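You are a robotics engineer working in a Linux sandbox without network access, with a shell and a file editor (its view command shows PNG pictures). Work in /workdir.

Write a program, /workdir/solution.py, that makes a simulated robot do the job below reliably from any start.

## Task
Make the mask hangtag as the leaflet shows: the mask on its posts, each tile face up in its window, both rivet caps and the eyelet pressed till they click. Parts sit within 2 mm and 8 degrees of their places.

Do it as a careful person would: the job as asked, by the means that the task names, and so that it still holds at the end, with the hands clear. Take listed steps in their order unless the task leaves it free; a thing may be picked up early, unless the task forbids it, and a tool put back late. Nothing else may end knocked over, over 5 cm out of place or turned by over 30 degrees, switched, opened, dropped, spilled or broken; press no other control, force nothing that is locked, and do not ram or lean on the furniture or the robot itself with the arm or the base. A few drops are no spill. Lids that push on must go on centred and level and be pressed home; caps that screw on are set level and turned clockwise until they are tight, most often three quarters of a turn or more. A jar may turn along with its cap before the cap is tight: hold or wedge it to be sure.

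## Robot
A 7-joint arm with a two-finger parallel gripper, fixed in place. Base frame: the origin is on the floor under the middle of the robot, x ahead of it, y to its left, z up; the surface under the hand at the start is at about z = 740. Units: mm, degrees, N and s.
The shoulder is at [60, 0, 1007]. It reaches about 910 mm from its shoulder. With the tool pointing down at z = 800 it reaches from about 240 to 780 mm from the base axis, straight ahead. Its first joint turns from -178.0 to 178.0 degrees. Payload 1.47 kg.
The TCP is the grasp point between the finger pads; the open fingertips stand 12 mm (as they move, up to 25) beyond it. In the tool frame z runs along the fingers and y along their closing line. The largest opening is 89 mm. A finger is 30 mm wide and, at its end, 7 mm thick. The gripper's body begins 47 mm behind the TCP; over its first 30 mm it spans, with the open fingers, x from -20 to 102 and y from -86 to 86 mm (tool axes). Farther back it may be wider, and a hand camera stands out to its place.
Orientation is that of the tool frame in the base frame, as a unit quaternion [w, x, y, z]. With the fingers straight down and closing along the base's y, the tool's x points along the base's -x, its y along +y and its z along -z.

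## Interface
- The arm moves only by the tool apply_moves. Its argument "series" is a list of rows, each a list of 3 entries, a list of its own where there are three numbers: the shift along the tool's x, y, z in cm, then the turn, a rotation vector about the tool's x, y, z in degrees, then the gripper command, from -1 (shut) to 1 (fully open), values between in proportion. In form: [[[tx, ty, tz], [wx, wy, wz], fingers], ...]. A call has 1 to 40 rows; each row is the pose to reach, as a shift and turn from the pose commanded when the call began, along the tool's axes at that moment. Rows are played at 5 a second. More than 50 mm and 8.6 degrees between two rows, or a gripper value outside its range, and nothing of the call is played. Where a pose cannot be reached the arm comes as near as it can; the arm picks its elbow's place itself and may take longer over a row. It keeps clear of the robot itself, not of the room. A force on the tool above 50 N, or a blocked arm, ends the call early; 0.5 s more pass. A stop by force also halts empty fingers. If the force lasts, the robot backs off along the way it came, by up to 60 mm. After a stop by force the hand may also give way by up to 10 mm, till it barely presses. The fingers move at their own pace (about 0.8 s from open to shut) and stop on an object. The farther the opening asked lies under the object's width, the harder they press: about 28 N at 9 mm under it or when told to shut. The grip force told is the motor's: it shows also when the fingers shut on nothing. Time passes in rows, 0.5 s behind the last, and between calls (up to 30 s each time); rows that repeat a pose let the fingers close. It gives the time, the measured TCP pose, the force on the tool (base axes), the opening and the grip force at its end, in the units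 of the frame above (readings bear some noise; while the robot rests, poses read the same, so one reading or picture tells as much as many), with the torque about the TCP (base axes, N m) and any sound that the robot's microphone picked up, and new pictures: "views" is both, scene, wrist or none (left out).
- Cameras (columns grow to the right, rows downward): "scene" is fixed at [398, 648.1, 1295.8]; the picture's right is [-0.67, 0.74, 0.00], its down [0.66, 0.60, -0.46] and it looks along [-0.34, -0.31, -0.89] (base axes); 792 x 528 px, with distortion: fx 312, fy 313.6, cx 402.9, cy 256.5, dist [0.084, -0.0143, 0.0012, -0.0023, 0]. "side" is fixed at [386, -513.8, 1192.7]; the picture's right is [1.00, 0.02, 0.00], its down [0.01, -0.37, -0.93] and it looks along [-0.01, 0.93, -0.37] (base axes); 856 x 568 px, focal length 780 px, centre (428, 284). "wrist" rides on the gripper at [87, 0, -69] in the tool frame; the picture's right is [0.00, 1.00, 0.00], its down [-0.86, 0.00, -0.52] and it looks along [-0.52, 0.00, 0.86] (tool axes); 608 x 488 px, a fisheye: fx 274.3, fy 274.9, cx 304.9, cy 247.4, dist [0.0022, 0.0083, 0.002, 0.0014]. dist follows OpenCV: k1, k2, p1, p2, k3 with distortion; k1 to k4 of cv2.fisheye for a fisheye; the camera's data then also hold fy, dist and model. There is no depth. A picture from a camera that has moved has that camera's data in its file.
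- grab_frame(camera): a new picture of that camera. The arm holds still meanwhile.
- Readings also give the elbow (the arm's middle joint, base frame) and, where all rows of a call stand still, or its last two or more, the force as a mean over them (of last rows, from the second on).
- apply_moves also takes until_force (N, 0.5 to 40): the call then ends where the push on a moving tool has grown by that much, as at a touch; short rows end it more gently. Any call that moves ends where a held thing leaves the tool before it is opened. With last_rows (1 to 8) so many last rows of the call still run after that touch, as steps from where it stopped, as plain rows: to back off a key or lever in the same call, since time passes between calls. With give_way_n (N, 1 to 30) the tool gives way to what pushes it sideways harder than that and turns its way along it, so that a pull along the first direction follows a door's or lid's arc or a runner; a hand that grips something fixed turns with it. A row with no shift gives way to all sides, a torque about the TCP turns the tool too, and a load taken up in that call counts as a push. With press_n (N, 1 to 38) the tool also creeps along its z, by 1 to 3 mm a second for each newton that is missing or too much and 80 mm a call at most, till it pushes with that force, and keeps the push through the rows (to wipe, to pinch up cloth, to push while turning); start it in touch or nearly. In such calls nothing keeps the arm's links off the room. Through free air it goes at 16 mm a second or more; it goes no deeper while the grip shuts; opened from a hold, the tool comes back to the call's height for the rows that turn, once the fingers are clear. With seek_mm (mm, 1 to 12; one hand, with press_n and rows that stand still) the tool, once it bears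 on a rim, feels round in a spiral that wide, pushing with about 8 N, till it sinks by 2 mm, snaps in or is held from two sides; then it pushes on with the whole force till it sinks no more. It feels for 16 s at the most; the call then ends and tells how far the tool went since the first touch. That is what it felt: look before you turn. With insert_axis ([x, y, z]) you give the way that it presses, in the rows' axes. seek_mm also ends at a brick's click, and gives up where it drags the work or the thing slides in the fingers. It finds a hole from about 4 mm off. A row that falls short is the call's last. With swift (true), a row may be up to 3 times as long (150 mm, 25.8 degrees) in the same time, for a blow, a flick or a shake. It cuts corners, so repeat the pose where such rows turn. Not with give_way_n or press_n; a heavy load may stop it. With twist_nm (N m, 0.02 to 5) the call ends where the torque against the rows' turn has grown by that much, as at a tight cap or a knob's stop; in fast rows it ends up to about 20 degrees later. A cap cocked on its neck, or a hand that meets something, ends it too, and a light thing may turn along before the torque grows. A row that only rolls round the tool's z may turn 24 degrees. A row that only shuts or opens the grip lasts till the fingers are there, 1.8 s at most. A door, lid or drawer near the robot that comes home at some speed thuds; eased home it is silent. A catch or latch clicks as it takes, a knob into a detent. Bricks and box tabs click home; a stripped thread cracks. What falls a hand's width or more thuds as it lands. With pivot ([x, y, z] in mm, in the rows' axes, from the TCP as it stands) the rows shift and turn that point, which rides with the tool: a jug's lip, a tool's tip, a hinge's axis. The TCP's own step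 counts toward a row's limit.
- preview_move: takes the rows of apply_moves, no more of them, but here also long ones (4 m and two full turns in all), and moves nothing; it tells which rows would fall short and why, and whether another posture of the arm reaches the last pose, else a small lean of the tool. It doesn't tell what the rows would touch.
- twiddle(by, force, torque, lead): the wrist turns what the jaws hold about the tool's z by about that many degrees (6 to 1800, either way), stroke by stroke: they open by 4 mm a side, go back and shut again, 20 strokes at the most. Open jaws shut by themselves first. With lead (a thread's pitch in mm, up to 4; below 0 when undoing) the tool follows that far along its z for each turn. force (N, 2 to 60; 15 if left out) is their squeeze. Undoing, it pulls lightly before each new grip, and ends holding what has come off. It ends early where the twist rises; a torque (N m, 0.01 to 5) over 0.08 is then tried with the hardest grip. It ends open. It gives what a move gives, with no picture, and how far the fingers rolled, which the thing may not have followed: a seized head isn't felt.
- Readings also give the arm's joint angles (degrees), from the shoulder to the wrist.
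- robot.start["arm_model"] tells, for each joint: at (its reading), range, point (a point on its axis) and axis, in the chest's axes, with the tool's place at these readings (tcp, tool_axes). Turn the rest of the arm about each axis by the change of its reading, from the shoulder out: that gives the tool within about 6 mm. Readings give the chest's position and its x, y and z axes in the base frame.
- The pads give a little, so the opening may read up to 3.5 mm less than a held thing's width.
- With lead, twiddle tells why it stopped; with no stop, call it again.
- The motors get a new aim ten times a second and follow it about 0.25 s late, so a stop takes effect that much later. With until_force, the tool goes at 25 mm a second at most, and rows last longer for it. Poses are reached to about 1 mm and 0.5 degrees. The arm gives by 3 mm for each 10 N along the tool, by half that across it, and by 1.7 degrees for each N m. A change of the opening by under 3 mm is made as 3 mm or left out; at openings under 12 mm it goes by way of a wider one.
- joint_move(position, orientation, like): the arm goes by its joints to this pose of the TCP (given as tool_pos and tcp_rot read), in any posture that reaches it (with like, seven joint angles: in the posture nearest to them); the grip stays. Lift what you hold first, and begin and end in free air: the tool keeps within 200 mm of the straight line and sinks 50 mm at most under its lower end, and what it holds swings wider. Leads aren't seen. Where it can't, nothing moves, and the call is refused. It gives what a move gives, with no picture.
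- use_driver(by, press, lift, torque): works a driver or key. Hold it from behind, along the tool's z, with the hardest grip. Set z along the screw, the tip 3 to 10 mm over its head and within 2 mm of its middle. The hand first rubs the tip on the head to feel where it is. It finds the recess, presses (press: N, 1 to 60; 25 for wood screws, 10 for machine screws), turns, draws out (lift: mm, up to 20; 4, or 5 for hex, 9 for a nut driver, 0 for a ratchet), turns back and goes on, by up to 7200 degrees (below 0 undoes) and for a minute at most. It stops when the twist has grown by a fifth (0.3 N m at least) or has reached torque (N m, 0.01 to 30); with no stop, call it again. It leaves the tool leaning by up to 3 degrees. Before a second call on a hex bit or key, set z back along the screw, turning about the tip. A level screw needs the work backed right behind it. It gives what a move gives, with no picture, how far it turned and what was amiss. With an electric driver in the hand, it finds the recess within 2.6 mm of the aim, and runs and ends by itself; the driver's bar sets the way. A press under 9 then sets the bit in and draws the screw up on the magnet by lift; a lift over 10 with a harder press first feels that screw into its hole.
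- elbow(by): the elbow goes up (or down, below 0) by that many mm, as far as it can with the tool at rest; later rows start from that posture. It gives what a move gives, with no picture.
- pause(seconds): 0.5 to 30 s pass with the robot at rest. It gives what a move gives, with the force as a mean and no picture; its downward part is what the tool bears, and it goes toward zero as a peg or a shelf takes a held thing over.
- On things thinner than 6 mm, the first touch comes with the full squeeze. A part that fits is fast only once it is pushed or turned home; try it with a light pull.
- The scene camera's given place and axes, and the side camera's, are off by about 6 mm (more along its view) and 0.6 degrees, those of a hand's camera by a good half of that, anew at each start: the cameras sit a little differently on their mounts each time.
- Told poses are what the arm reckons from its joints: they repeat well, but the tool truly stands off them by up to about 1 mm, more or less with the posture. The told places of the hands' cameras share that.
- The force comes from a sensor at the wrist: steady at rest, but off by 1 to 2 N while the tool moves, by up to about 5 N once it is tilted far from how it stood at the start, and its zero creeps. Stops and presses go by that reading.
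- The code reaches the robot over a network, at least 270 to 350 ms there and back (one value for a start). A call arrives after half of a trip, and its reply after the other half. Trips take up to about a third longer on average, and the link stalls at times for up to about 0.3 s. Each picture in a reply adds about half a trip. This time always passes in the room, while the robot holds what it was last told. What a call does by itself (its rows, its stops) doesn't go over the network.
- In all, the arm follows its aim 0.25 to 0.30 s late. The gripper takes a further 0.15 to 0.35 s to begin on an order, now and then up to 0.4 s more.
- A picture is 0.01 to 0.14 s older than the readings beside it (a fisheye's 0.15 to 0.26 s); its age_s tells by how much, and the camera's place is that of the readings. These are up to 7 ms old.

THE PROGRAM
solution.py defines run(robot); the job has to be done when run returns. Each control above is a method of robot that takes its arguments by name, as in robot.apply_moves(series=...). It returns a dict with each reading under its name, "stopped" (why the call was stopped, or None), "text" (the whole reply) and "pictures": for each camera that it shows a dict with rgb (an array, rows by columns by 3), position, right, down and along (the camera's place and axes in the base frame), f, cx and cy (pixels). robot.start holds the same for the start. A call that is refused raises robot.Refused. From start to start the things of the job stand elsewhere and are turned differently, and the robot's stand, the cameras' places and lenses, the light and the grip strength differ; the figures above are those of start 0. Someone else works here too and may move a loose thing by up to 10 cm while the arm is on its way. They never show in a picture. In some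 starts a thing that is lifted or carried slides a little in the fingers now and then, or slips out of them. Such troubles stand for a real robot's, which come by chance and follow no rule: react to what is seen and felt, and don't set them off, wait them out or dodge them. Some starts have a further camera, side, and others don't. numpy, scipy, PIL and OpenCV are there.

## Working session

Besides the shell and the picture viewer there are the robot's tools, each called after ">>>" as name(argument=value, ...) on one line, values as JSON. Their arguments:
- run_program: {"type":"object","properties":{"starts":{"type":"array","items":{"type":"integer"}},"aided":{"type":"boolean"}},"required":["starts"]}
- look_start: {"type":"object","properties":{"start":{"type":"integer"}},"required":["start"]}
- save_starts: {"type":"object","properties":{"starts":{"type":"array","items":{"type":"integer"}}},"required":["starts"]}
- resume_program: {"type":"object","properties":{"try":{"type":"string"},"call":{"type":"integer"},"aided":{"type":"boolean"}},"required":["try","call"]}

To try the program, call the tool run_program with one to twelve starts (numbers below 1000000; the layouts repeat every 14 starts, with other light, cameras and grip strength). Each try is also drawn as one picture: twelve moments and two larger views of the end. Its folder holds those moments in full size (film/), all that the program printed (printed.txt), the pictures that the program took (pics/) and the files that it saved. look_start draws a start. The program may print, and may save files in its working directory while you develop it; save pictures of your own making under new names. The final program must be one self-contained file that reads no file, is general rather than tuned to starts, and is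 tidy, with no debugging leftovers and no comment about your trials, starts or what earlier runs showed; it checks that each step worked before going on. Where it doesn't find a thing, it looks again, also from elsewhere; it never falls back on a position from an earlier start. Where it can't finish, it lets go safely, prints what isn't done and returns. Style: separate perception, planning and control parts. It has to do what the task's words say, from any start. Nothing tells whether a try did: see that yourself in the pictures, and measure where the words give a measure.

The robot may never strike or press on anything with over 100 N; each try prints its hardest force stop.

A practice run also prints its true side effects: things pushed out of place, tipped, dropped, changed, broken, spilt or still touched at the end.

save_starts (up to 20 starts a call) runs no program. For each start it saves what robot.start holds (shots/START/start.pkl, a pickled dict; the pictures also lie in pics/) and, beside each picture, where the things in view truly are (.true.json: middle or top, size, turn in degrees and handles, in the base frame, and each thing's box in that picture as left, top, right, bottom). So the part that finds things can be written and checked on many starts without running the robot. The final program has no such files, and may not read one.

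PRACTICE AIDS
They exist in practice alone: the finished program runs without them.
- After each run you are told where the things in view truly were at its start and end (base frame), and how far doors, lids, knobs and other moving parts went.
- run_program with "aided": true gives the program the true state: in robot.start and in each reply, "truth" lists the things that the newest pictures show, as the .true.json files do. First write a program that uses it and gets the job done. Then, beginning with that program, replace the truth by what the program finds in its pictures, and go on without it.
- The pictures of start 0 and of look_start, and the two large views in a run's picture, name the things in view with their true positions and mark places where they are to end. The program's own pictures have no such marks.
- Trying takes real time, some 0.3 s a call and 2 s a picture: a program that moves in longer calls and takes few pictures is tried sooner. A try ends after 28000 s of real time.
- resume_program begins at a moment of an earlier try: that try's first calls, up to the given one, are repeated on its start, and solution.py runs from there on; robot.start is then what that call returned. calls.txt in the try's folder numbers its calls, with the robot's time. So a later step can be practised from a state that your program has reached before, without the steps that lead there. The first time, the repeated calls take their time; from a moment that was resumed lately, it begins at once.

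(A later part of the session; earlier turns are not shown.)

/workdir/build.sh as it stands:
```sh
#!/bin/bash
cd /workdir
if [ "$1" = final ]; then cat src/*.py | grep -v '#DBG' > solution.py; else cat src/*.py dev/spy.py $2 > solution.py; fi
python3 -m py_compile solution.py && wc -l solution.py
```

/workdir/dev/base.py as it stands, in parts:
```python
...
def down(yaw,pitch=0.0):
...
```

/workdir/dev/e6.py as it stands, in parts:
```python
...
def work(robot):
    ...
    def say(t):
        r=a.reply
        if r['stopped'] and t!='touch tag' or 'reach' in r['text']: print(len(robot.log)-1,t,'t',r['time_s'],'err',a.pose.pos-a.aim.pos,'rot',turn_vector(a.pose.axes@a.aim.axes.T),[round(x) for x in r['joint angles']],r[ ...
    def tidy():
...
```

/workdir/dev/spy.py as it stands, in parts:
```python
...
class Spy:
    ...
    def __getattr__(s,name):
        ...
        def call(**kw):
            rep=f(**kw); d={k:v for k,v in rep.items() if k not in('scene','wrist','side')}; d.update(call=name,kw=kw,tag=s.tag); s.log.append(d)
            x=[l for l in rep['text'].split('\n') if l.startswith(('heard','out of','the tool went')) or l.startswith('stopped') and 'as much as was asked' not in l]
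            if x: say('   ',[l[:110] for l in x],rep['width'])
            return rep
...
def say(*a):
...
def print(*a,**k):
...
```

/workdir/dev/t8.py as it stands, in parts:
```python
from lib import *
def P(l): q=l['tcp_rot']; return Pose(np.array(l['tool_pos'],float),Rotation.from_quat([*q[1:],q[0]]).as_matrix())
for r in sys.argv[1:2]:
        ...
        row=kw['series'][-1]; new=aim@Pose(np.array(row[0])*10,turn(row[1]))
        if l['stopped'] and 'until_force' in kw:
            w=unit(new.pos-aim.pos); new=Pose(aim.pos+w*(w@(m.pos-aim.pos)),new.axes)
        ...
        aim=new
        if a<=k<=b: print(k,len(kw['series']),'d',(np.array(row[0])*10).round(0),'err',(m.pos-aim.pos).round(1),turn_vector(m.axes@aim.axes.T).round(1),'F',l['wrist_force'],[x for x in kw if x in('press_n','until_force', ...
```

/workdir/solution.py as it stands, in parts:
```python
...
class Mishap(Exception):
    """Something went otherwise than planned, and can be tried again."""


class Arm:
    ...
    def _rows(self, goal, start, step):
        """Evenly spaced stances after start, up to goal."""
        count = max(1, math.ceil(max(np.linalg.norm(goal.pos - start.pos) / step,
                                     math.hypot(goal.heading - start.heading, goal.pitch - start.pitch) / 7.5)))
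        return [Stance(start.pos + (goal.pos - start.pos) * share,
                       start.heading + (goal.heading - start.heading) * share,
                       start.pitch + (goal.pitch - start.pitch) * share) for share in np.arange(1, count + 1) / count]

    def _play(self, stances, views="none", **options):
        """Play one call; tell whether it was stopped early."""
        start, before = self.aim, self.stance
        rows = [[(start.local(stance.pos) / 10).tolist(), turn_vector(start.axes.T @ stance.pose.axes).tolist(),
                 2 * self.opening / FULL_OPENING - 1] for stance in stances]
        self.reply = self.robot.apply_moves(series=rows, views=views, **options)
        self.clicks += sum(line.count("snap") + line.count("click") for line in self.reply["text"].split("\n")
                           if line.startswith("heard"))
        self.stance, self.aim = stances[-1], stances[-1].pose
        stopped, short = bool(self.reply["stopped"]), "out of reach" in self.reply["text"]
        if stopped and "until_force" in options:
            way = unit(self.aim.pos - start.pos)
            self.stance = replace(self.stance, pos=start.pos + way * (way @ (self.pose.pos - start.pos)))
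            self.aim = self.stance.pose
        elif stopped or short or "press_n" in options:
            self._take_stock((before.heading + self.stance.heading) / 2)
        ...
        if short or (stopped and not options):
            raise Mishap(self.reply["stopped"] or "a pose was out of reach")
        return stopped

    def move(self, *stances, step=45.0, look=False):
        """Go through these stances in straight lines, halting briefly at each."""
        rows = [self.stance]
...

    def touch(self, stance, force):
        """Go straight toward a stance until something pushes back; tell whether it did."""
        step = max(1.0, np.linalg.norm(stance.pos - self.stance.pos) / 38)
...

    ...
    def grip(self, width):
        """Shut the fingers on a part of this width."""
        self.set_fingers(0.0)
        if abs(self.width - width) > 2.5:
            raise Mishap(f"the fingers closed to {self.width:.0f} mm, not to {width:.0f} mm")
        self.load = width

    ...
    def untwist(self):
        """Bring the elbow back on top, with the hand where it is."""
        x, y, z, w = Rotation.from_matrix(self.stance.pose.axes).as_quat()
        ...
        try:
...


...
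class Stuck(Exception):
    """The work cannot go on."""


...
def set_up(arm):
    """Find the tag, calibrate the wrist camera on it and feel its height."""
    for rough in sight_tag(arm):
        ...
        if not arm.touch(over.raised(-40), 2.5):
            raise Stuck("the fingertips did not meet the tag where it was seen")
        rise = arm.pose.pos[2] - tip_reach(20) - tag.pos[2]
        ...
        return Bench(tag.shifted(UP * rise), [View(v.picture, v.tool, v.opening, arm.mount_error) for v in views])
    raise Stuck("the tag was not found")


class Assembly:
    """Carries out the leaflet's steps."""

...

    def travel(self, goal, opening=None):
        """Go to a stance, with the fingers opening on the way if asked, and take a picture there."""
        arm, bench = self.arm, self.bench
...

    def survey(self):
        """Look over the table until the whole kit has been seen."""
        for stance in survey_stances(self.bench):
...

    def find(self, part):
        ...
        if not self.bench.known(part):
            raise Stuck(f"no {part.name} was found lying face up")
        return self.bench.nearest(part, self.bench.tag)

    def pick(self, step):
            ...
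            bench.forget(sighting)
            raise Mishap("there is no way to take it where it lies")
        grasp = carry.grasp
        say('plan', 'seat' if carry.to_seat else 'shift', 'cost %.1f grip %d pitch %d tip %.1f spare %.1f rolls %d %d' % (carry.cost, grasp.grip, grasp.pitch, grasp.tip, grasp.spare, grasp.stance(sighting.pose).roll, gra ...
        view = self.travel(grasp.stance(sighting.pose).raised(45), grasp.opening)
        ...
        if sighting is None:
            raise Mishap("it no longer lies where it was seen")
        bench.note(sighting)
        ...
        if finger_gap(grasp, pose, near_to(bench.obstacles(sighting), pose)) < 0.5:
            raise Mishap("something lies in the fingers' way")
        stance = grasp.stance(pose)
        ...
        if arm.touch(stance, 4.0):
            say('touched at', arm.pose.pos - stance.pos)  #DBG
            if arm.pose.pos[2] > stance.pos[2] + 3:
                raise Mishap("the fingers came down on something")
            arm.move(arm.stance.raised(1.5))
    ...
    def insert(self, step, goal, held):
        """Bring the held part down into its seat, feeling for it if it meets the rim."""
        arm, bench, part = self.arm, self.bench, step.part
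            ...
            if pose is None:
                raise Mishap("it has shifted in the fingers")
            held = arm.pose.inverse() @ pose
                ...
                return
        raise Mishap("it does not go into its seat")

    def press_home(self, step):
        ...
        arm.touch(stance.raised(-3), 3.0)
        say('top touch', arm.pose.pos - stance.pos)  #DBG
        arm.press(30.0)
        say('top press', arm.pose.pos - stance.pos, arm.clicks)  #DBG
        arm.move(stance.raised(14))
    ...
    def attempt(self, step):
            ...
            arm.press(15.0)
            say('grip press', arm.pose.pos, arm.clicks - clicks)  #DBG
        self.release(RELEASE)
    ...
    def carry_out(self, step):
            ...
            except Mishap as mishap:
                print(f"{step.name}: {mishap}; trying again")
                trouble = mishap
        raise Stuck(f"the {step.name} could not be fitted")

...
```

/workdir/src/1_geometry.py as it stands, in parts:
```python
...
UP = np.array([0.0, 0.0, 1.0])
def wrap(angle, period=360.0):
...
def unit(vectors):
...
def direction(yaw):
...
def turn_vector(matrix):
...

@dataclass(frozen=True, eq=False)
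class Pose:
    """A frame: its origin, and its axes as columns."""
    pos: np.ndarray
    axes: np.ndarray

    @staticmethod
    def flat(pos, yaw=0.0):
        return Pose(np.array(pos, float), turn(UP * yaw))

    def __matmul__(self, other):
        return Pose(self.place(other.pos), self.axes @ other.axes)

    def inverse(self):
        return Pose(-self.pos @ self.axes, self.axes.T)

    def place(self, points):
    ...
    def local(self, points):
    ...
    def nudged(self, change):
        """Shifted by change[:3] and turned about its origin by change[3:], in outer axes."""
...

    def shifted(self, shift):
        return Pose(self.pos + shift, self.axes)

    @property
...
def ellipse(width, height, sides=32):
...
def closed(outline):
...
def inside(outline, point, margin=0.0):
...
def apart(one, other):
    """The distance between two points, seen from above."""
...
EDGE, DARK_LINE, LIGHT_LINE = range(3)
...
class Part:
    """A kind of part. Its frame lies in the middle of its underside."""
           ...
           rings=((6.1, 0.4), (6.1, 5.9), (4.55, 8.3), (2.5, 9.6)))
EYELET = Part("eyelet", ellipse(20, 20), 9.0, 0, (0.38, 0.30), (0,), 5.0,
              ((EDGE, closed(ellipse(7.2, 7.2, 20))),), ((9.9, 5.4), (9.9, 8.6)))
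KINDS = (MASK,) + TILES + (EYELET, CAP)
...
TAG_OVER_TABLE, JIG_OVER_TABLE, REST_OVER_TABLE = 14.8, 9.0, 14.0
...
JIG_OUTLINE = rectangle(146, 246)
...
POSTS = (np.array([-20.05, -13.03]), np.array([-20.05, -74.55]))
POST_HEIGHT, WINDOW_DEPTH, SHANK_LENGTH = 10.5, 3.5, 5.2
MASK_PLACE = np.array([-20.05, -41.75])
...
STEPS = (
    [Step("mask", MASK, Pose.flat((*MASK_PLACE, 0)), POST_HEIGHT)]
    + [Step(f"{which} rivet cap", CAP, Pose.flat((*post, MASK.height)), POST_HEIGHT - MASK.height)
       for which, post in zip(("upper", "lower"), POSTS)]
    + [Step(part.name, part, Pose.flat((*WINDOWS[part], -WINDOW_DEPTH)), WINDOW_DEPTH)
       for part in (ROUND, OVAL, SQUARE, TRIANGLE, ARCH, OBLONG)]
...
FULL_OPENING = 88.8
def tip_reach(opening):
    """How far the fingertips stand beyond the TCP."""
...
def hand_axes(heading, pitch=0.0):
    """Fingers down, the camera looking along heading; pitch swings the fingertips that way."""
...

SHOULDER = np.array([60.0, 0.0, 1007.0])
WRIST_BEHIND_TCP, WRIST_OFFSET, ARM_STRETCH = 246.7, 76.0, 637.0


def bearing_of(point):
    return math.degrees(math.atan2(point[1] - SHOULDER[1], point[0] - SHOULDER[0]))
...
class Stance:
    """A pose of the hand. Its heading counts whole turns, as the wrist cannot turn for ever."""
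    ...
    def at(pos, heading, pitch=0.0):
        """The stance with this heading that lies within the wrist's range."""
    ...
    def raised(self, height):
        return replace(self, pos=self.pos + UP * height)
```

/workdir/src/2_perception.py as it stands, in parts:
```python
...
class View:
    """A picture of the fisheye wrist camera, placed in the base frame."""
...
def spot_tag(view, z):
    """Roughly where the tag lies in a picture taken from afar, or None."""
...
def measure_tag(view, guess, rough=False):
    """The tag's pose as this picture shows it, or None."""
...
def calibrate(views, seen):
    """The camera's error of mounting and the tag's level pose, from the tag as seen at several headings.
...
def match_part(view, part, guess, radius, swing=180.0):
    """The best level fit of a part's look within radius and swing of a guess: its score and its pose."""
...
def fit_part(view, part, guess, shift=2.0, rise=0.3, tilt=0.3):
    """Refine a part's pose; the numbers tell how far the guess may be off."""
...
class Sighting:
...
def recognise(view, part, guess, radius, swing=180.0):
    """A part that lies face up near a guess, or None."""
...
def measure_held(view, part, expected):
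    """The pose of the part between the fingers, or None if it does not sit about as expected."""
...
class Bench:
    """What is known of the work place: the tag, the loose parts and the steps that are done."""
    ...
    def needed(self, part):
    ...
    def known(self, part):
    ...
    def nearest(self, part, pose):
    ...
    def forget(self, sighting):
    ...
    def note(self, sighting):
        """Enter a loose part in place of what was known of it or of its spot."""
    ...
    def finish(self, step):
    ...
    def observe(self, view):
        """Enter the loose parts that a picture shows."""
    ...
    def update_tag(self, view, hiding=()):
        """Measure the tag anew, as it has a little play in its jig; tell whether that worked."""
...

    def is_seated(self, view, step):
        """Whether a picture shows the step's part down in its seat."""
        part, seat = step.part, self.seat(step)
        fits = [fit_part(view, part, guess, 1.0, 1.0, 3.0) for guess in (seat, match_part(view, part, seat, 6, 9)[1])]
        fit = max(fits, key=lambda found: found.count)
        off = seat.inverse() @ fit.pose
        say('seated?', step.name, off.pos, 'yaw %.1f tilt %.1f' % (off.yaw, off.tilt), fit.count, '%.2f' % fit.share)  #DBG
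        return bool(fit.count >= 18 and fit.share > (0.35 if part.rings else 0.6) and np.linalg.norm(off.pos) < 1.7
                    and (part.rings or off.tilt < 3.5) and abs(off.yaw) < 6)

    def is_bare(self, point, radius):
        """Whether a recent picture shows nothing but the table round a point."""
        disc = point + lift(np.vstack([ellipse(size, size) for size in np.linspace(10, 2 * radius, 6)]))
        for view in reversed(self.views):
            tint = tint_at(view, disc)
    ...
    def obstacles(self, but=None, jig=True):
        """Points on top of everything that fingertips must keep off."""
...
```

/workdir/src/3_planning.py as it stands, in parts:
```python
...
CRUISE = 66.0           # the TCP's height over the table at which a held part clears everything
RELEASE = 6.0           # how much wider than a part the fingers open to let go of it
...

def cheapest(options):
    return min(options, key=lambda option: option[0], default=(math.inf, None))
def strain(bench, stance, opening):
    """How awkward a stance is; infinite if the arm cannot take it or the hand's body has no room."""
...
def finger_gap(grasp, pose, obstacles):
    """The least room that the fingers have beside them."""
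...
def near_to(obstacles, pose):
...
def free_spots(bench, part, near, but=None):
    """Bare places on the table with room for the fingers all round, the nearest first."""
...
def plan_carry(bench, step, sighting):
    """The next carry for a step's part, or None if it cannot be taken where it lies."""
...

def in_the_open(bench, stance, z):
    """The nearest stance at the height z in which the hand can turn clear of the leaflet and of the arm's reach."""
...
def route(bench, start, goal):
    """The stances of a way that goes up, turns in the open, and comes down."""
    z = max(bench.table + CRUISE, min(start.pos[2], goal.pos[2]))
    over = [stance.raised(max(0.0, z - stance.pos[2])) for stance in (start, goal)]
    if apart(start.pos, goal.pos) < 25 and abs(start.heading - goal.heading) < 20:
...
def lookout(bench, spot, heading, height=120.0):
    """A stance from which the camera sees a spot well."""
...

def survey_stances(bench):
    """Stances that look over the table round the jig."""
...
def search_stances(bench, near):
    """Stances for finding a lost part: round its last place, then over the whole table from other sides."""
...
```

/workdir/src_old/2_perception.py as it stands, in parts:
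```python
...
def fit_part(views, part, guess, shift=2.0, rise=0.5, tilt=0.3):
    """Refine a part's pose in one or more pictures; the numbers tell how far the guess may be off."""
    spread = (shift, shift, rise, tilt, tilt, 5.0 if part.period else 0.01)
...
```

View /workdir/v/a1.png

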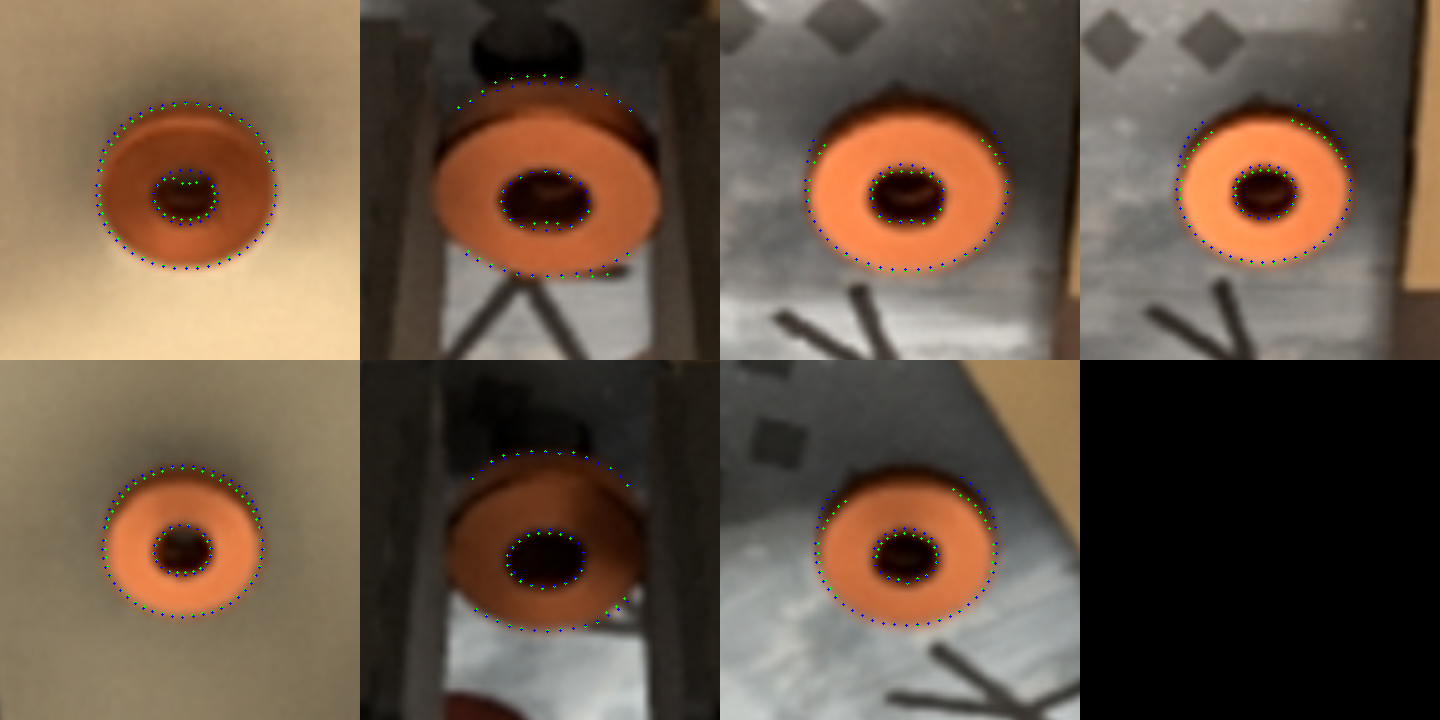

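```bash
cd /workdir; cp -r src /tmp/src_009; python3 - <<'E'
import re
p='src/1_geometry.py'; s=open(p).read()
s=s.replace('''EYELET = Part("eyelet", ellipse(20, 20), 9.0, 0, (0.38, 0.30), (0,), 5.0,
              ((EDGE, closed(ellipse(7.2, 7.2, 20))),), ((9.9, 5.4), (9.9, 8.6)))''','''EYELET = Part("eyelet", ellipse(20, 20), 9.4, 0, (0.38, 0.30), (0,), 5.4,
              ((EDGE, closed(ellipse(7.0, 7.0, 20))),), ((9.8, 5.8), (9.8, 9.0)))''')
s=s.replace("SHANK_LENGTH = 10.5, 3.5, 5.2","SHANK_LENGTH = 10.5, 3.5, 4.7")
s=s.replace('''    def shifted(self, shift):
        return Pose(self.pos + shift, self.axes)
''','''    def change_to(self, other):
        return np.r_[other.pos - self.pos, turn_vector(other.axes @ self.axes.T)]

    def shifted(self, shift):
        return Pose(self.pos + shift, self.axes)
''')
s=s.replace("\n\n\n\nSHOULDER","\n\n\nSHOULDER")
s=s.replace('''        return replace(self, pos=self.pos + UP * height)''','''        return replace(self, pos=self.pos + UP * height)

    def not_under(self, z):
        return self.raised(max(0.0, z - self.pos[2]))
''')
open(p,'w').write(s.rstrip('\n')+'\n')

p='src/2_perception.py'; s=open(p).read()
old=s[s.index('    def is_seated(self, view, step):'):s.index('    def is_bare(')]
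new='''    def is_seated(self, view, step):
        """Whether a picture shows the step's part in its seat. A click, not a picture, tells if it is pressed home."""
        part, seat = step.part, self.seat(step)
        freedom = (2.0, 0.3, 0.3) if step.clicks else (1.0, 1.0, 3.0)
        fits = [fit_part(view, part, guess, *freedom) for guess in (seat, match_part(view, part, seat, 6, 9)[1])]
        fit = max(fits, key=lambda found: found.count)
        off = seat.inverse() @ fit.pose
        say('seated?', step.name, off.pos, 'yaw %.1f tilt %.1f' % (off.yaw, off.tilt), fit.count, '%.2f' % fit.share)  #DBG
        if step.clicks:
            return fit.count >= 18 and fit.share > 0.35 and np.linalg.norm(off.pos) < 3
        return (fit.count >= 18 and fit.share > 0.6 and np.linalg.norm(off.pos) < 1.7
                and off.tilt < 3.5 and abs(off.yaw) < 6)

'''
s=s.replace(old,new)
open(p,'w').write('\n'+s.strip('\n').join(['\n','\n']))

p='src/3_planning.py'; s=open(p).read()
s=s.replace('''def cheapest(options):''','''@dataclass(frozen=True, eq=False)
class Hold:
    """A part between the fingers: its pose in the hand, the pitch that keeps it level, and where it came from."""
    part: Part
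    pose: Pose
    pitch: float
    origin: Pose

    def stance(self, goal):
        """The stance that brings the part to a level pose."""
        heading = goal.yaw - (Stance(goal.pos, 0.0, self.pitch).pose @ self.pose).yaw
        return Stance.at(goal.pos - hand_axes(heading, self.pitch) @ self.pose.pos, heading, self.pitch)


def cheapest(options):''')
s=s.replace('''def in_the_open(''','''def plan_set_down(bench, hold):
    """Where to put a held part aside: where it came from, unless that was on the jig."""
    if inside(JIG_OUTLINE, bench.tag.local(hold.origin.pos), hold.part.radius):
        for spot in free_spots(bench, hold.part, hold.origin.pos):
            goals = [Pose.flat(spot, yaw) for yaw in range(0, 360, 20)]
            cost, goal = cheapest((strain(bench, hold.stance(goal), 2 * hold.part.radius), goal) for goal in goals)
            if cost < math.inf:
                return goal
    return hold.origin


def pressing_stance(bench, step):
    """The stance in which the shut fingertips rest on a seated part."""
    top = bench.seat(step).pos + UP * step.part.height
    stances = [Stance.at(top - hand_axes(heading, pitch) @ (np.sign(pitch) * 11, 0, tip_reach(0)), heading, pitch)
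               for heading in range(0, 360, 15) for pitch in (0, -6, 6, -10, 10)]
    return min(stances, key=lambda stance: strain(bench, stance, 0.0))


def in_the_open(''')
s=s.replace("over = [stance.raised(max(0.0, z - stance.pos[2])) for stance in (start, goal)]","over = [stance.not_under(z) for stance in (start, goal)]")
s=s.replace('''def survey_stances(bench):''','''def inspection_stances(bench, step):
    """Stances that look at a seat from several sides."""
    return [lookout(bench, bench.seat(step).pos, bench.tag.yaw + side, 90.0) for side in (-90, -150, -30)]


def survey_stances(bench):''')
open(p,'w').write(s.rstrip('\n')+'\n')
E
cat > src/4_control.py <<'E'


# =============================================================================
# Control
# =============================================================================

ARM_GIVE = 0.52         # mm by which the hand stays behind the robot's aim for each N that it presses


class Mishap(Exception):
    """Something went otherwise than planned, and can be tried again."""


class Arm:
    """Moves the hand through stances.

    Rows count from the pose that the robot aims at, which it does not tell. That aim is reckoned from
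    the rows, and drawn toward the measured pose whenever the hand comes to rest in free air.
    """

    def __init__(self, robot):
        self.robot, self.reply = robot, robot.start
        self.mount_error = Pose.flat((0, 0, 0))
        self.opening = FULL_OPENING
        self.load = 0.0         # the width of the part that the fingers hold
        self.clicks = 0
        self._take_stock(bearing_of(self.pose.pos) - 180 - self.reply["joint angles"][6])

    @property
    def pose(self):
        w, *xyz = self.reply["tcp_rot"]
        return Pose(np.array(self.reply["tool_pos"], float), Rotation.from_quat([*xyz, w]).as_matrix())

    @property
    def width(self):
        return float(self.reply["width"])

    @property
    def twisted(self):
        return abs(self.reply["joint angles"][2]) > 20

    def view(self):
        if "wrist" not in self.reply["pictures"]:
            self._play([self.stance], views="wrist")
        return View(self.reply["pictures"]["wrist"], self.pose, self.width, self.mount_error)

    def _take_stock(self, near_heading):
        """Go on from the measured pose."""
        self.aim, self.rests = self.pose, 0
        heading = math.degrees(math.atan2(-self.aim.axes[0, 1], self.aim.axes[1, 1]))
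        pitch = math.degrees(math.asin(self.aim.axes[:, 2] @ direction(heading)))
        self.stance = Stance(self.aim.pos, near_heading + wrap(heading - near_heading), pitch)

    @staticmethod
    def _between(start, goal, step):
        """Evenly spaced stances after start, up to goal."""
        count = max(1, math.ceil(max(np.linalg.norm(goal.pos - start.pos) / step,
                                     math.hypot(goal.heading - start.heading, goal.pitch - start.pitch) / 7.5)))
        return [Stance(start.pos + (goal.pos - start.pos) * share,
                       start.heading + (goal.heading - start.heading) * share,
                       start.pitch + (goal.pitch - start.pitch) * share) for share in np.arange(1, count + 1) / count]

    def _call(self, poses, views="none", **options):
        """Send one series of rows; tell whether it was stopped early."""
        rows = [[(self.aim.local(pose.pos) / 10).tolist(), turn_vector(self.aim.axes.T @ pose.axes).tolist(),
                 2 * self.opening / FULL_OPENING - 1] for pose in poses]
        self.reply = self.robot.apply_moves(series=rows, views=views, **options)
        self.clicks += sum(line.count("snap") + line.count("click") for line in self.reply["text"].split("\n")
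                           if line.startswith("heard"))
        return bool(self.reply["stopped"])

    def _check_load(self):
        if self.load and self.width < self.load - 4:
            self.load = 0.0
            raise Mishap("it slipped out of the fingers")

    def _play(self, stances, **options):
        """Go through closely spaced stances in one call; tell whether a touch that was asked for ended it."""
        start, goal = self.stance, stances[-1]
        stopped = self._call([stance.pose for stance in stances], **options)
        touched = stopped and "until_force" in options and "as much as was asked" in self.reply["stopped"]
        amiss = (stopped and not touched) or "out of reach" in self.reply["text"]
        self.stance, self.aim = goal, goal.pose
        if amiss:
            self._take_stock((start.heading + goal.heading) / 2)
        elif touched:
            way = unit(goal.pos - start.pos)
            self.stance = replace(goal, pos=start.pos + way * (way @ (self.pose.pos - start.pos)))
            self.aim = self.stance.pose
        elif np.linalg.norm(self.reply["wrist_force"]) < 2.5 or goal.pos[2] > start.pos[2] + 5:
            self.rests += 1
            self.aim = self.aim.nudged(self.aim.change_to(self.pose) / min(self.rests, 8))
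        self._check_load()
        if amiss:
            raise Mishap(self.reply["stopped"] or "a pose was out of reach")
        return touched

    def move(self, *stances, step=42.0, look=False):
        """Go through these stances in straight lines, halting briefly at each."""
        rows = [self.stance]
        for stance in stances:
            if np.abs(rows[-1].pose.change_to(stance.pose)).max() > 0.05:
                upright = apart(stance.pos, rows[-1].pos) < 5
                rows += self._between(rows[-1], stance, min(step, 20.0) if upright else step) + [stance]
        rows = rows[1:] + rows[-1:]
        while len(rows) > 40 or np.ptp([row.heading for row in rows] + [self.stance.heading]) > 160:
            self._play(rows[:20])
            rows = rows[20:]
        self._play(rows, views="wrist" if look else "none")

    def touch(self, stance, force):
        """Go straight toward a stance until something pushes back; tell whether it did."""
        step = max(2.0, np.linalg.norm(stance.pos - self.stance.pos) / 38)
        return self._play(self._between(self.stance, stance, step) + [stance], until_force=force)

    def press(self, force, seek=None):
        """Push straight down and ease off again. With seek, first feel round for a hole within that many mm."""
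        options = {"seek_mm": seek} if seek else {}
        stopped = self._call([self.aim] * (2 if seek else 8), press_n=force,
                             insert_axis=(-self.aim.axes[2]).tolist(), **options)
        self._take_stock(self.stance.heading)
        self._check_load()
        if not stopped:
            self.aim = self.aim.shifted(-UP * ARM_GIVE * max(0.0, self.reply["wrist_force"][2] - 1.5))
            self._play([self.stance] * 2)
            self.rests = 0

    def set_fingers(self, opening):
        self.load, self.opening = 0.0, opening
        self._play([self.stance] * 5)

    def grip(self, width):
        """Shut the fingers on a part of this width."""
        self.set_fingers(0.0)
        if abs(self.width - width) > 2.5:
            raise Mishap(f"the fingers closed to {self.width:.0f} mm, not to {width:.0f} mm")
        self.load = width

    def untwist(self):
        """Bring the elbow back on top, with the hand where it is."""
        x, y, z, w = Rotation.from_matrix(self.stance.pose.axes).as_quat()
        like = [bearing_of(self.stance.pos), 15, 0, 120, 0, 45, self.stance.roll]
        try:
            self.reply = self.robot.joint_move(position=self.stance.pos.tolist(), orientation=[w, x, y, z], like=like)
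        except self.robot.Refused:
            return
        self.aim = self.stance.pose
        if self.reply["stopped"]:
            self._take_stock(self.stance.heading)
            raise Mishap(self.reply["stopped"])
E
cat > src/5_job.py <<'E'


# =============================================================================
# The job
# =============================================================================

TABLE_HEIGHT = 740.0        # roughly; a touch on the tag tells it exactly
ATTEMPTS = 12               # carries for one step, those that only move the part aside included


class Stuck(Exception):
    """The work cannot go on."""


def sight_tag(arm):
    """Rough poses of the tag, seen from afar: first from where the hand is, then looking round."""
    for bearing in (None, 45, 0, -45, 90):
        if bearing is not None:
            arm.move(Stance.at(SHOULDER + direction(bearing) * 400, bearing - 90), look=True)
        pose = spot_tag(arm.view(), TABLE_HEIGHT + TAG_OVER_TABLE)
        if pose is not None:
            yield pose


def circle_tag(arm, rough):
    """Up to three close pictures of the tag from different sides, each with the pose that it shows."""
    looks = []
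    for roll in np.array([130, 65, 0, -65, -130]) * (1 if arm.stance.roll > 0 else -1):
        heading = bearing_of(rough.pos) - 180 - roll
        arm.move(Stance.at(rough.pos + direction(heading) * 30 + UP * 90, heading), look=True)
        view = arm.view()
        pose = measure_tag(view, rough, rough=True)
        if pose is not None:
            looks.append((view, pose))
        if len(looks) == 3:
            break
    return looks


def set_up(arm):
    """Find the tag, calibrate the wrist camera on it and feel its height."""
    for rough in sight_tag(arm):
        looks = circle_tag(arm, rough)
        if len(looks) < 3:
            continue
        views, seen = zip(*looks)
        mount, tag = calibrate(views, seen)
        arm.opening = 20.0
        over = Stance.at(tag.place((0, 30, tip_reach(arm.opening) + 20)), tag.yaw - 90)
        arm.move(over.raised(40), over)
        if not arm.touch(over.raised(-40), 2.5):
            raise Stuck("the fingertips did not meet the tag where it was seen")
        rise = UP * (arm.pose.pos[2] - tip_reach(arm.opening) - tag.pos[2])
        arm.mount_error = mount.shifted(views[0].told.axes.T @ rise)
        say('tag', tag.pos + rise, 'mount', arm.mount_error.pos)  #DBG
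        arm.robot.log[0]['cal'] = (arm.mount_error.pos, arm.mount_error.axes, tag.pos + rise, tag.yaw)  #DBG
        return Bench(tag.shifted(rise), [View(old.picture, old.tool, old.opening, arm.mount_error) for old in views])
    raise Stuck("the tag was not found")


class Assembly:
    """Carries out the leaflet's steps."""

    def __init__(self, arm, bench):
        self.arm, self.bench = arm, bench
        self.hold = None
        self.last_place = bench.tag.pos     # where the part in work was last seen or held

    def travel(self, goal, opening=None):
        """Go to a stance, with the fingers opening on the way if asked, and take a picture there."""
        arm, bench = self.arm, self.bench
        if opening is not None:
            if arm.stance.pos[2] < bench.table + CRUISE - 1:
                arm.move(arm.stance.not_under(bench.table + CRUISE))
            arm.opening = opening
            if arm.twisted:
                arm.move(in_the_open(bench, arm.stance, bench.table + 120))
                arm.untwist()
        arm.move(*route(bench, arm.stance, goal), step=35.0 if arm.load else 42.0, look=True)
        return arm.view()

    def survey(self):
        """Look over the table until the whole kit has been seen."""
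        for stance in survey_stances(self.bench):
            self.bench.observe(self.travel(stance, FULL_OPENING))
            if all(len(self.bench.known(part)) >= self.bench.needed(part) for part in KINDS):
                break
        for seen in self.bench.loose: say(seen.part.name, seen.pose.pos, round(seen.pose.yaw), '%.2f' % seen.score)  #DBG

    def find(self, part):
        for stance in search_stances(self.bench, self.last_place):
            if self.bench.known(part):
                break
            self.bench.observe(self.travel(stance, FULL_OPENING))
            say('search', stance.pos)  #DBG
        if not self.bench.known(part):
            raise Stuck(f"no {part.name} was found lying face up")
        return self.bench.nearest(part, self.bench.tag)

    def pick(self, step):
        """Take the step's part, and give the carry that is planned for it."""
        arm, bench, part = self.arm, self.bench, step.part
        sighting = self.find(part)
        self.last_place = sighting.pose.pos
        carry = plan_carry(bench, step, sighting)
        bench.forget(sighting)
        if carry is None:
            raise Mishap("there is no way to take it where it lies")
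        grasp = carry.grasp
        say('plan', 'seat' if carry.to_seat else 'shift', 'cost %.1f grip %d pitch %d tip %.1f spare %.1f rolls %d %d' % (carry.cost, grasp.grip, grasp.pitch, grasp.tip, grasp.spare, grasp.stance(sighting.pose).roll, grasp.stance(carry.goal).roll), sighting.pose.pos, carry.goal.pos)  #DBG
        view = self.travel(grasp.stance(sighting.pose).raised(45), grasp.opening)
        bench.observe(view)
        sighting = recognise(view, part, sighting.pose, 8, 10)
        if sighting is None:
            raise Mishap("it no longer lies where it was seen")
        bench.note(sighting)
        pose = sighting.pose
        if finger_gap(grasp, pose, near_to(bench.obstacles(sighting), pose)) < 0.5:
            raise Mishap("something lies in the fingers' way")
        bench.forget(sighting)
        stance = grasp.stance(pose)
        arm.move(stance.raised(45), stance.raised(part.height + 4 - grasp.tip))
        if arm.touch(stance, 4.0):
            say('touched at', arm.pose.pos - stance.pos)  #DBG
            if arm.pose.pos[2] > stance.pos[2] + 2:
                raise Mishap("the fingers came down on something")
            arm.move(arm.stance.raised(1.5))
        arm.grip(grasp.width)
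        before, square = arm.pose.inverse() @ pose, stance.pose.inverse() @ pose
        centred = np.array([before.pos[0], square.pos[1], before.pos[2]])
        self.hold = Hold(part, Pose(centred, square.axes), grasp.pitch, pose)
        return carry

    def release(self, spare):
        self.hold = None
        self.arm.set_fingers(min(FULL_OPENING, self.arm.width + spare))
        self.arm.move(self.arm.stance.raised(16))

    def lay_down(self, goal):
        """Set the held part down."""
        part, stance = self.hold.part, self.hold.stance(goal)
        self.travel(stance.raised(22))
        self.arm.touch(stance.raised(-4), 3.0)
        self.release(12.0)
        self.last_place = goal.pos
        self.bench.note(Sighting(part, goal, 0.0))

    def insert(self, step, goal):
        """Bring the held part down into its seat, feeling for it if it meets the rim."""
        arm, bench, part = self.arm, self.bench, step.part
        in_tag = bench.tag.inverse() @ goal
        view = self.travel(self.hold.stance(goal).raised(step.entry + 9))
        for spiral in (3, 5):
            bench.update_tag(view, [(arm.pose @ self.hold.pose).place(part.hull)])
            true_held(arm, self.hold)  #DBG
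            pose = measure_held(view, part, arm.pose @ self.hold.pose)
            if pose is None:
                raise Mishap("it has shifted in the fingers")
            self.hold = replace(self.hold, pose=arm.pose.inverse() @ pose)
            seated = self.hold.stance(bench.tag @ in_tag)
            arm.move(seated.raised(step.entry + 2.5), step=4.0)
            arm.touch(seated.raised(-2), 3.0)
            say('touch', arm.pose.pos - seated.pos)  #DBG
            if arm.pose.pos[2] - seated.pos[2] > 0.45 * step.entry:
                arm.press(6.0, seek=spiral)
                say('seek', arm.pose.pos - seated.pos)  #DBG
            if arm.pose.pos[2] - seated.pos[2] < 0.55 * step.entry:
                return
            arm.move(arm.stance.raised(8), seated.raised(step.entry + 9), look=True)
            view = arm.view()
        raise Mishap("it does not go into its seat")

    def press_home(self, step):
        """Push on a cap or the eyelet with the shut fingertips; tell whether it clicked."""
        arm, clicks = self.arm, self.arm.clicks
        stance = pressing_stance(self.bench, step)
        self.travel(stance.raised(14), 0.0)
        if arm.touch(stance.raised(-2), 3.0):
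            say('top touch', arm.pose.pos - stance.pos)  #DBG
            for force in (28.0, 37.0):
                if arm.clicks == clicks:
                    arm.press(force)
                    say('top press', force, arm.pose.pos - stance.pos, arm.clicks - clicks)  #DBG
        arm.move(arm.stance.raised(14))
        return arm.clicks > clicks

    def inspect(self, step):
        """Look whether a step's part is in its seat, from further sides if it does not seem so."""
        bench, seat = self.bench, self.bench.seat(step)
        stances = inspection_stances(bench, step)
        if apart(self.arm.stance.pos, seat.pos) < 25:
            stances.insert(0, self.arm.stance.not_under(bench.table + 85))
        for stance in stances:
            view = self.travel(stance, 60.0)
            bench.update_tag(view, [seat.place(step.part.hull)])
            if bench.is_seated(view, step):
                return True
            bench.observe(view)
        return False

    def fit(self, step):
        """Make one carry for a step."""
        carry = self.pick(step)
        if not carry.to_seat:
            self.lay_down(carry.goal)
            return
        clicks = self.arm.clicks
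        self.insert(step, carry.goal)
        if step.clicks and self.arm.clicks == clicks:
            self.arm.press(15.0)
            say('grip press', self.arm.pose.pos, self.arm.clicks - clicks)  #DBG
        self.release(RELEASE)
        self.last_place = carry.goal.pos

    def free_hand(self):
        """Put down or let go of whatever is between the fingers."""
        if self.hold and self.arm.load:
            self.lay_down(plan_set_down(self.bench, self.hold))
        elif self.hold:
            self.hold, self.last_place = None, self.arm.pose.pos
        elif self.arm.opening == 0 and self.arm.width > 3:
            self.release(8.0)

    def is_done(self, step, clicked):
        """Whether a step is done; a part that is found in its seat is pressed home if it still has to be."""
        if step.clicks and clicked:
            return True
        if apart(self.last_place, self.bench.seat(step).pos) > 25 or not self.inspect(step):
            return False
        return not step.clicks or self.press_home(step)

    def carry_out(self, step):
        say('=====', step.name); self.arm.robot.tag = step.name  #DBG
        clicks = self.arm.clicks
        for attempt in range(ATTEMPTS + 1):
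            try:
                self.free_hand()
                if attempt and self.is_done(step, self.arm.clicks > clicks):
                    self.bench.finish(step)
                    return
                if attempt < ATTEMPTS:
                    self.fit(step)
            except Mishap as mishap:
                print(f"{step.name}: {mishap}")
        raise Stuck(f"the {step.name} could not be fitted")

    def review(self):
        """Look at the whole tag again, and reopen the steps whose parts have left their seats."""
        say('===== review')  #DBG
        bench = self.bench
        view = self.travel(lookout(bench, bench.tag.pos, bench.tag.yaw - 90, 105.0), FULL_OPENING)
        bench.update_tag(view)
        for step in STEPS:
            if not step.clicks and not bench.is_seated(view, step) and not self.inspect(step):
                print(f"{step.name}: it has left its seat")
                bench.done.remove(step)
                self.last_place = bench.seat(step).pos

    def assemble(self):
        self.survey()
        for _ in range(3):
            for step in STEPS:
                if step not in self.bench.done:
                    self.carry_out(step)
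            self.review()
            if len(self.bench.done) == len(STEPS):
                return

    def withdraw(self):
        """Put down what is held and lift the open hand clear of the work."""
        try:
            self.free_hand()
        except Mishap:
            self.arm.touch(self.arm.stance.raised(self.bench.table + 20 - self.arm.stance.pos[2]), 3.0)
            self.release(8.0)
        self.travel(in_the_open(self.bench, self.arm.stance, self.bench.table + 170), FULL_OPENING)


def run(robot):
    arm, work = Arm(robot), None
    troubles = (Stuck, Mishap, robot.Refused)
    try:
        work = Assembly(arm, set_up(arm))
        work.assemble()
    except troubles as trouble:
        print(f"Stopped: {trouble}")
    try:
        if work:
            work.withdraw()
        else:
            arm.move(arm.stance.not_under(TABLE_HEIGHT + 170))
    except troubles as trouble:
        print(f"The hand could not be drawn clear: {trouble}")
    undone = [step.name for step in STEPS if not work or step not in work.bench.done]
    print("Not done: " + ", ".join(undone) if undone else "The hangtag is complete.")
E
cat >> dev/spy.py <<'E'
def true_held(arm,hold):
    e=arm.pose@hold.pose
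    for t in arm.reply.get('truth',[]):
        if hold.part.name in t['name'] and apart(t['centre'],e.pos)<12:
            c=np.array(t['centre'],float)-UP*hold.part.height/2
            say('  true',arm.pose.local(c)-hold.pose.pos,'yaw %.0f'%wrap(t['yaw']-e.yaw,hold.part.period or 1),'tilt',t['tilt'],'w',arm.width)
E
./build.sh dev; cd dev; python3 t6.py 2>&1 | tail -15
```

```text
1535 solution.py
007_start1 [] 5.7 1.9 mas 0, upp 0, [shift lower  p-14 r-32>-22 c13], low 0, rou 0, ova 4, squ 0, tri 0, arc 0, obl 0, eye 1
007_start2 [] 4.2 0.3 mas 0, upp 4, low 0, rou 0, ova 0, squ 0, tri 0, arc 0, obl 0, eye 1
008_start4 [] 7.2 0.4 mas 0, upp 0, low 0, rou 0, ova 1, squ 0, tri 0, [shift arched p0 r62>-13 c6], arc 0, obl 0, eye 3 p6 r86
008_start5 [] 6.7 0.7 mas 0, upp 0, low 0, rou 0, ova 0, squ 0, tri 0, [shift arched p0 r67>-21 c6], arc 0, obl 0, eye 1
008_start6 [] 8.4 0.3 mas 0, upp 3, low 0, rou 0, ova 0, squ 0, tri 0, arc 0, obl 4, eye 1
008_start7 [] 4.7 0.4 mas 0, upp 0, low 0, rou 0, ova 0, squ 0, tri 0, [shift arched p-20 r15>-20 c15], arc 0, obl 1, eye 1
008_start8 [] 4.5 0.3 mas 0, upp 0, low 0, rou 0, ova 0, squ 0, tri 0, arc 1, obl 0, eye 4 p-6 r56
008_start9 [] 4.9 0.3 mas 0, upp 0, low 3 p-6 r33, rou 0, ova 0, squ 0, tri 0, arc 0, obl 0, eye 4 p-6 r-58
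008_start10 [] 5.0 0.5 mas 0, upp 0, low 0, rou 0, ova 0, squ 0, tri 0, [shift arched p-26 r-7>-13 c17], arc 0, obl 0, eye 4 p-6 r-58
008_start11 [] 4.7 0.4 mas 0, upp 0, low 0, rou 0, ova 0, squ 0, tri 0, arc 5, obl 0, eye 1
008_start12 [] 5.9 0.4 mas 0, upp 0, low 0, rou 3, ova 0, squ 0, tri 0, arc 2, obl 0, eye 1
008_start13 [] 5.3 0.3 mas 0, upp 0, low 0, rou 0, ova 0, squ 3, tri 0, arc 0, obl 6, eye 1
008_start14 [] 4.1 0.3 mas 0, upp 0, low 0, rou 0, ova 0, squ 0, tri 0, arc 3, obl 0, eye 1
```

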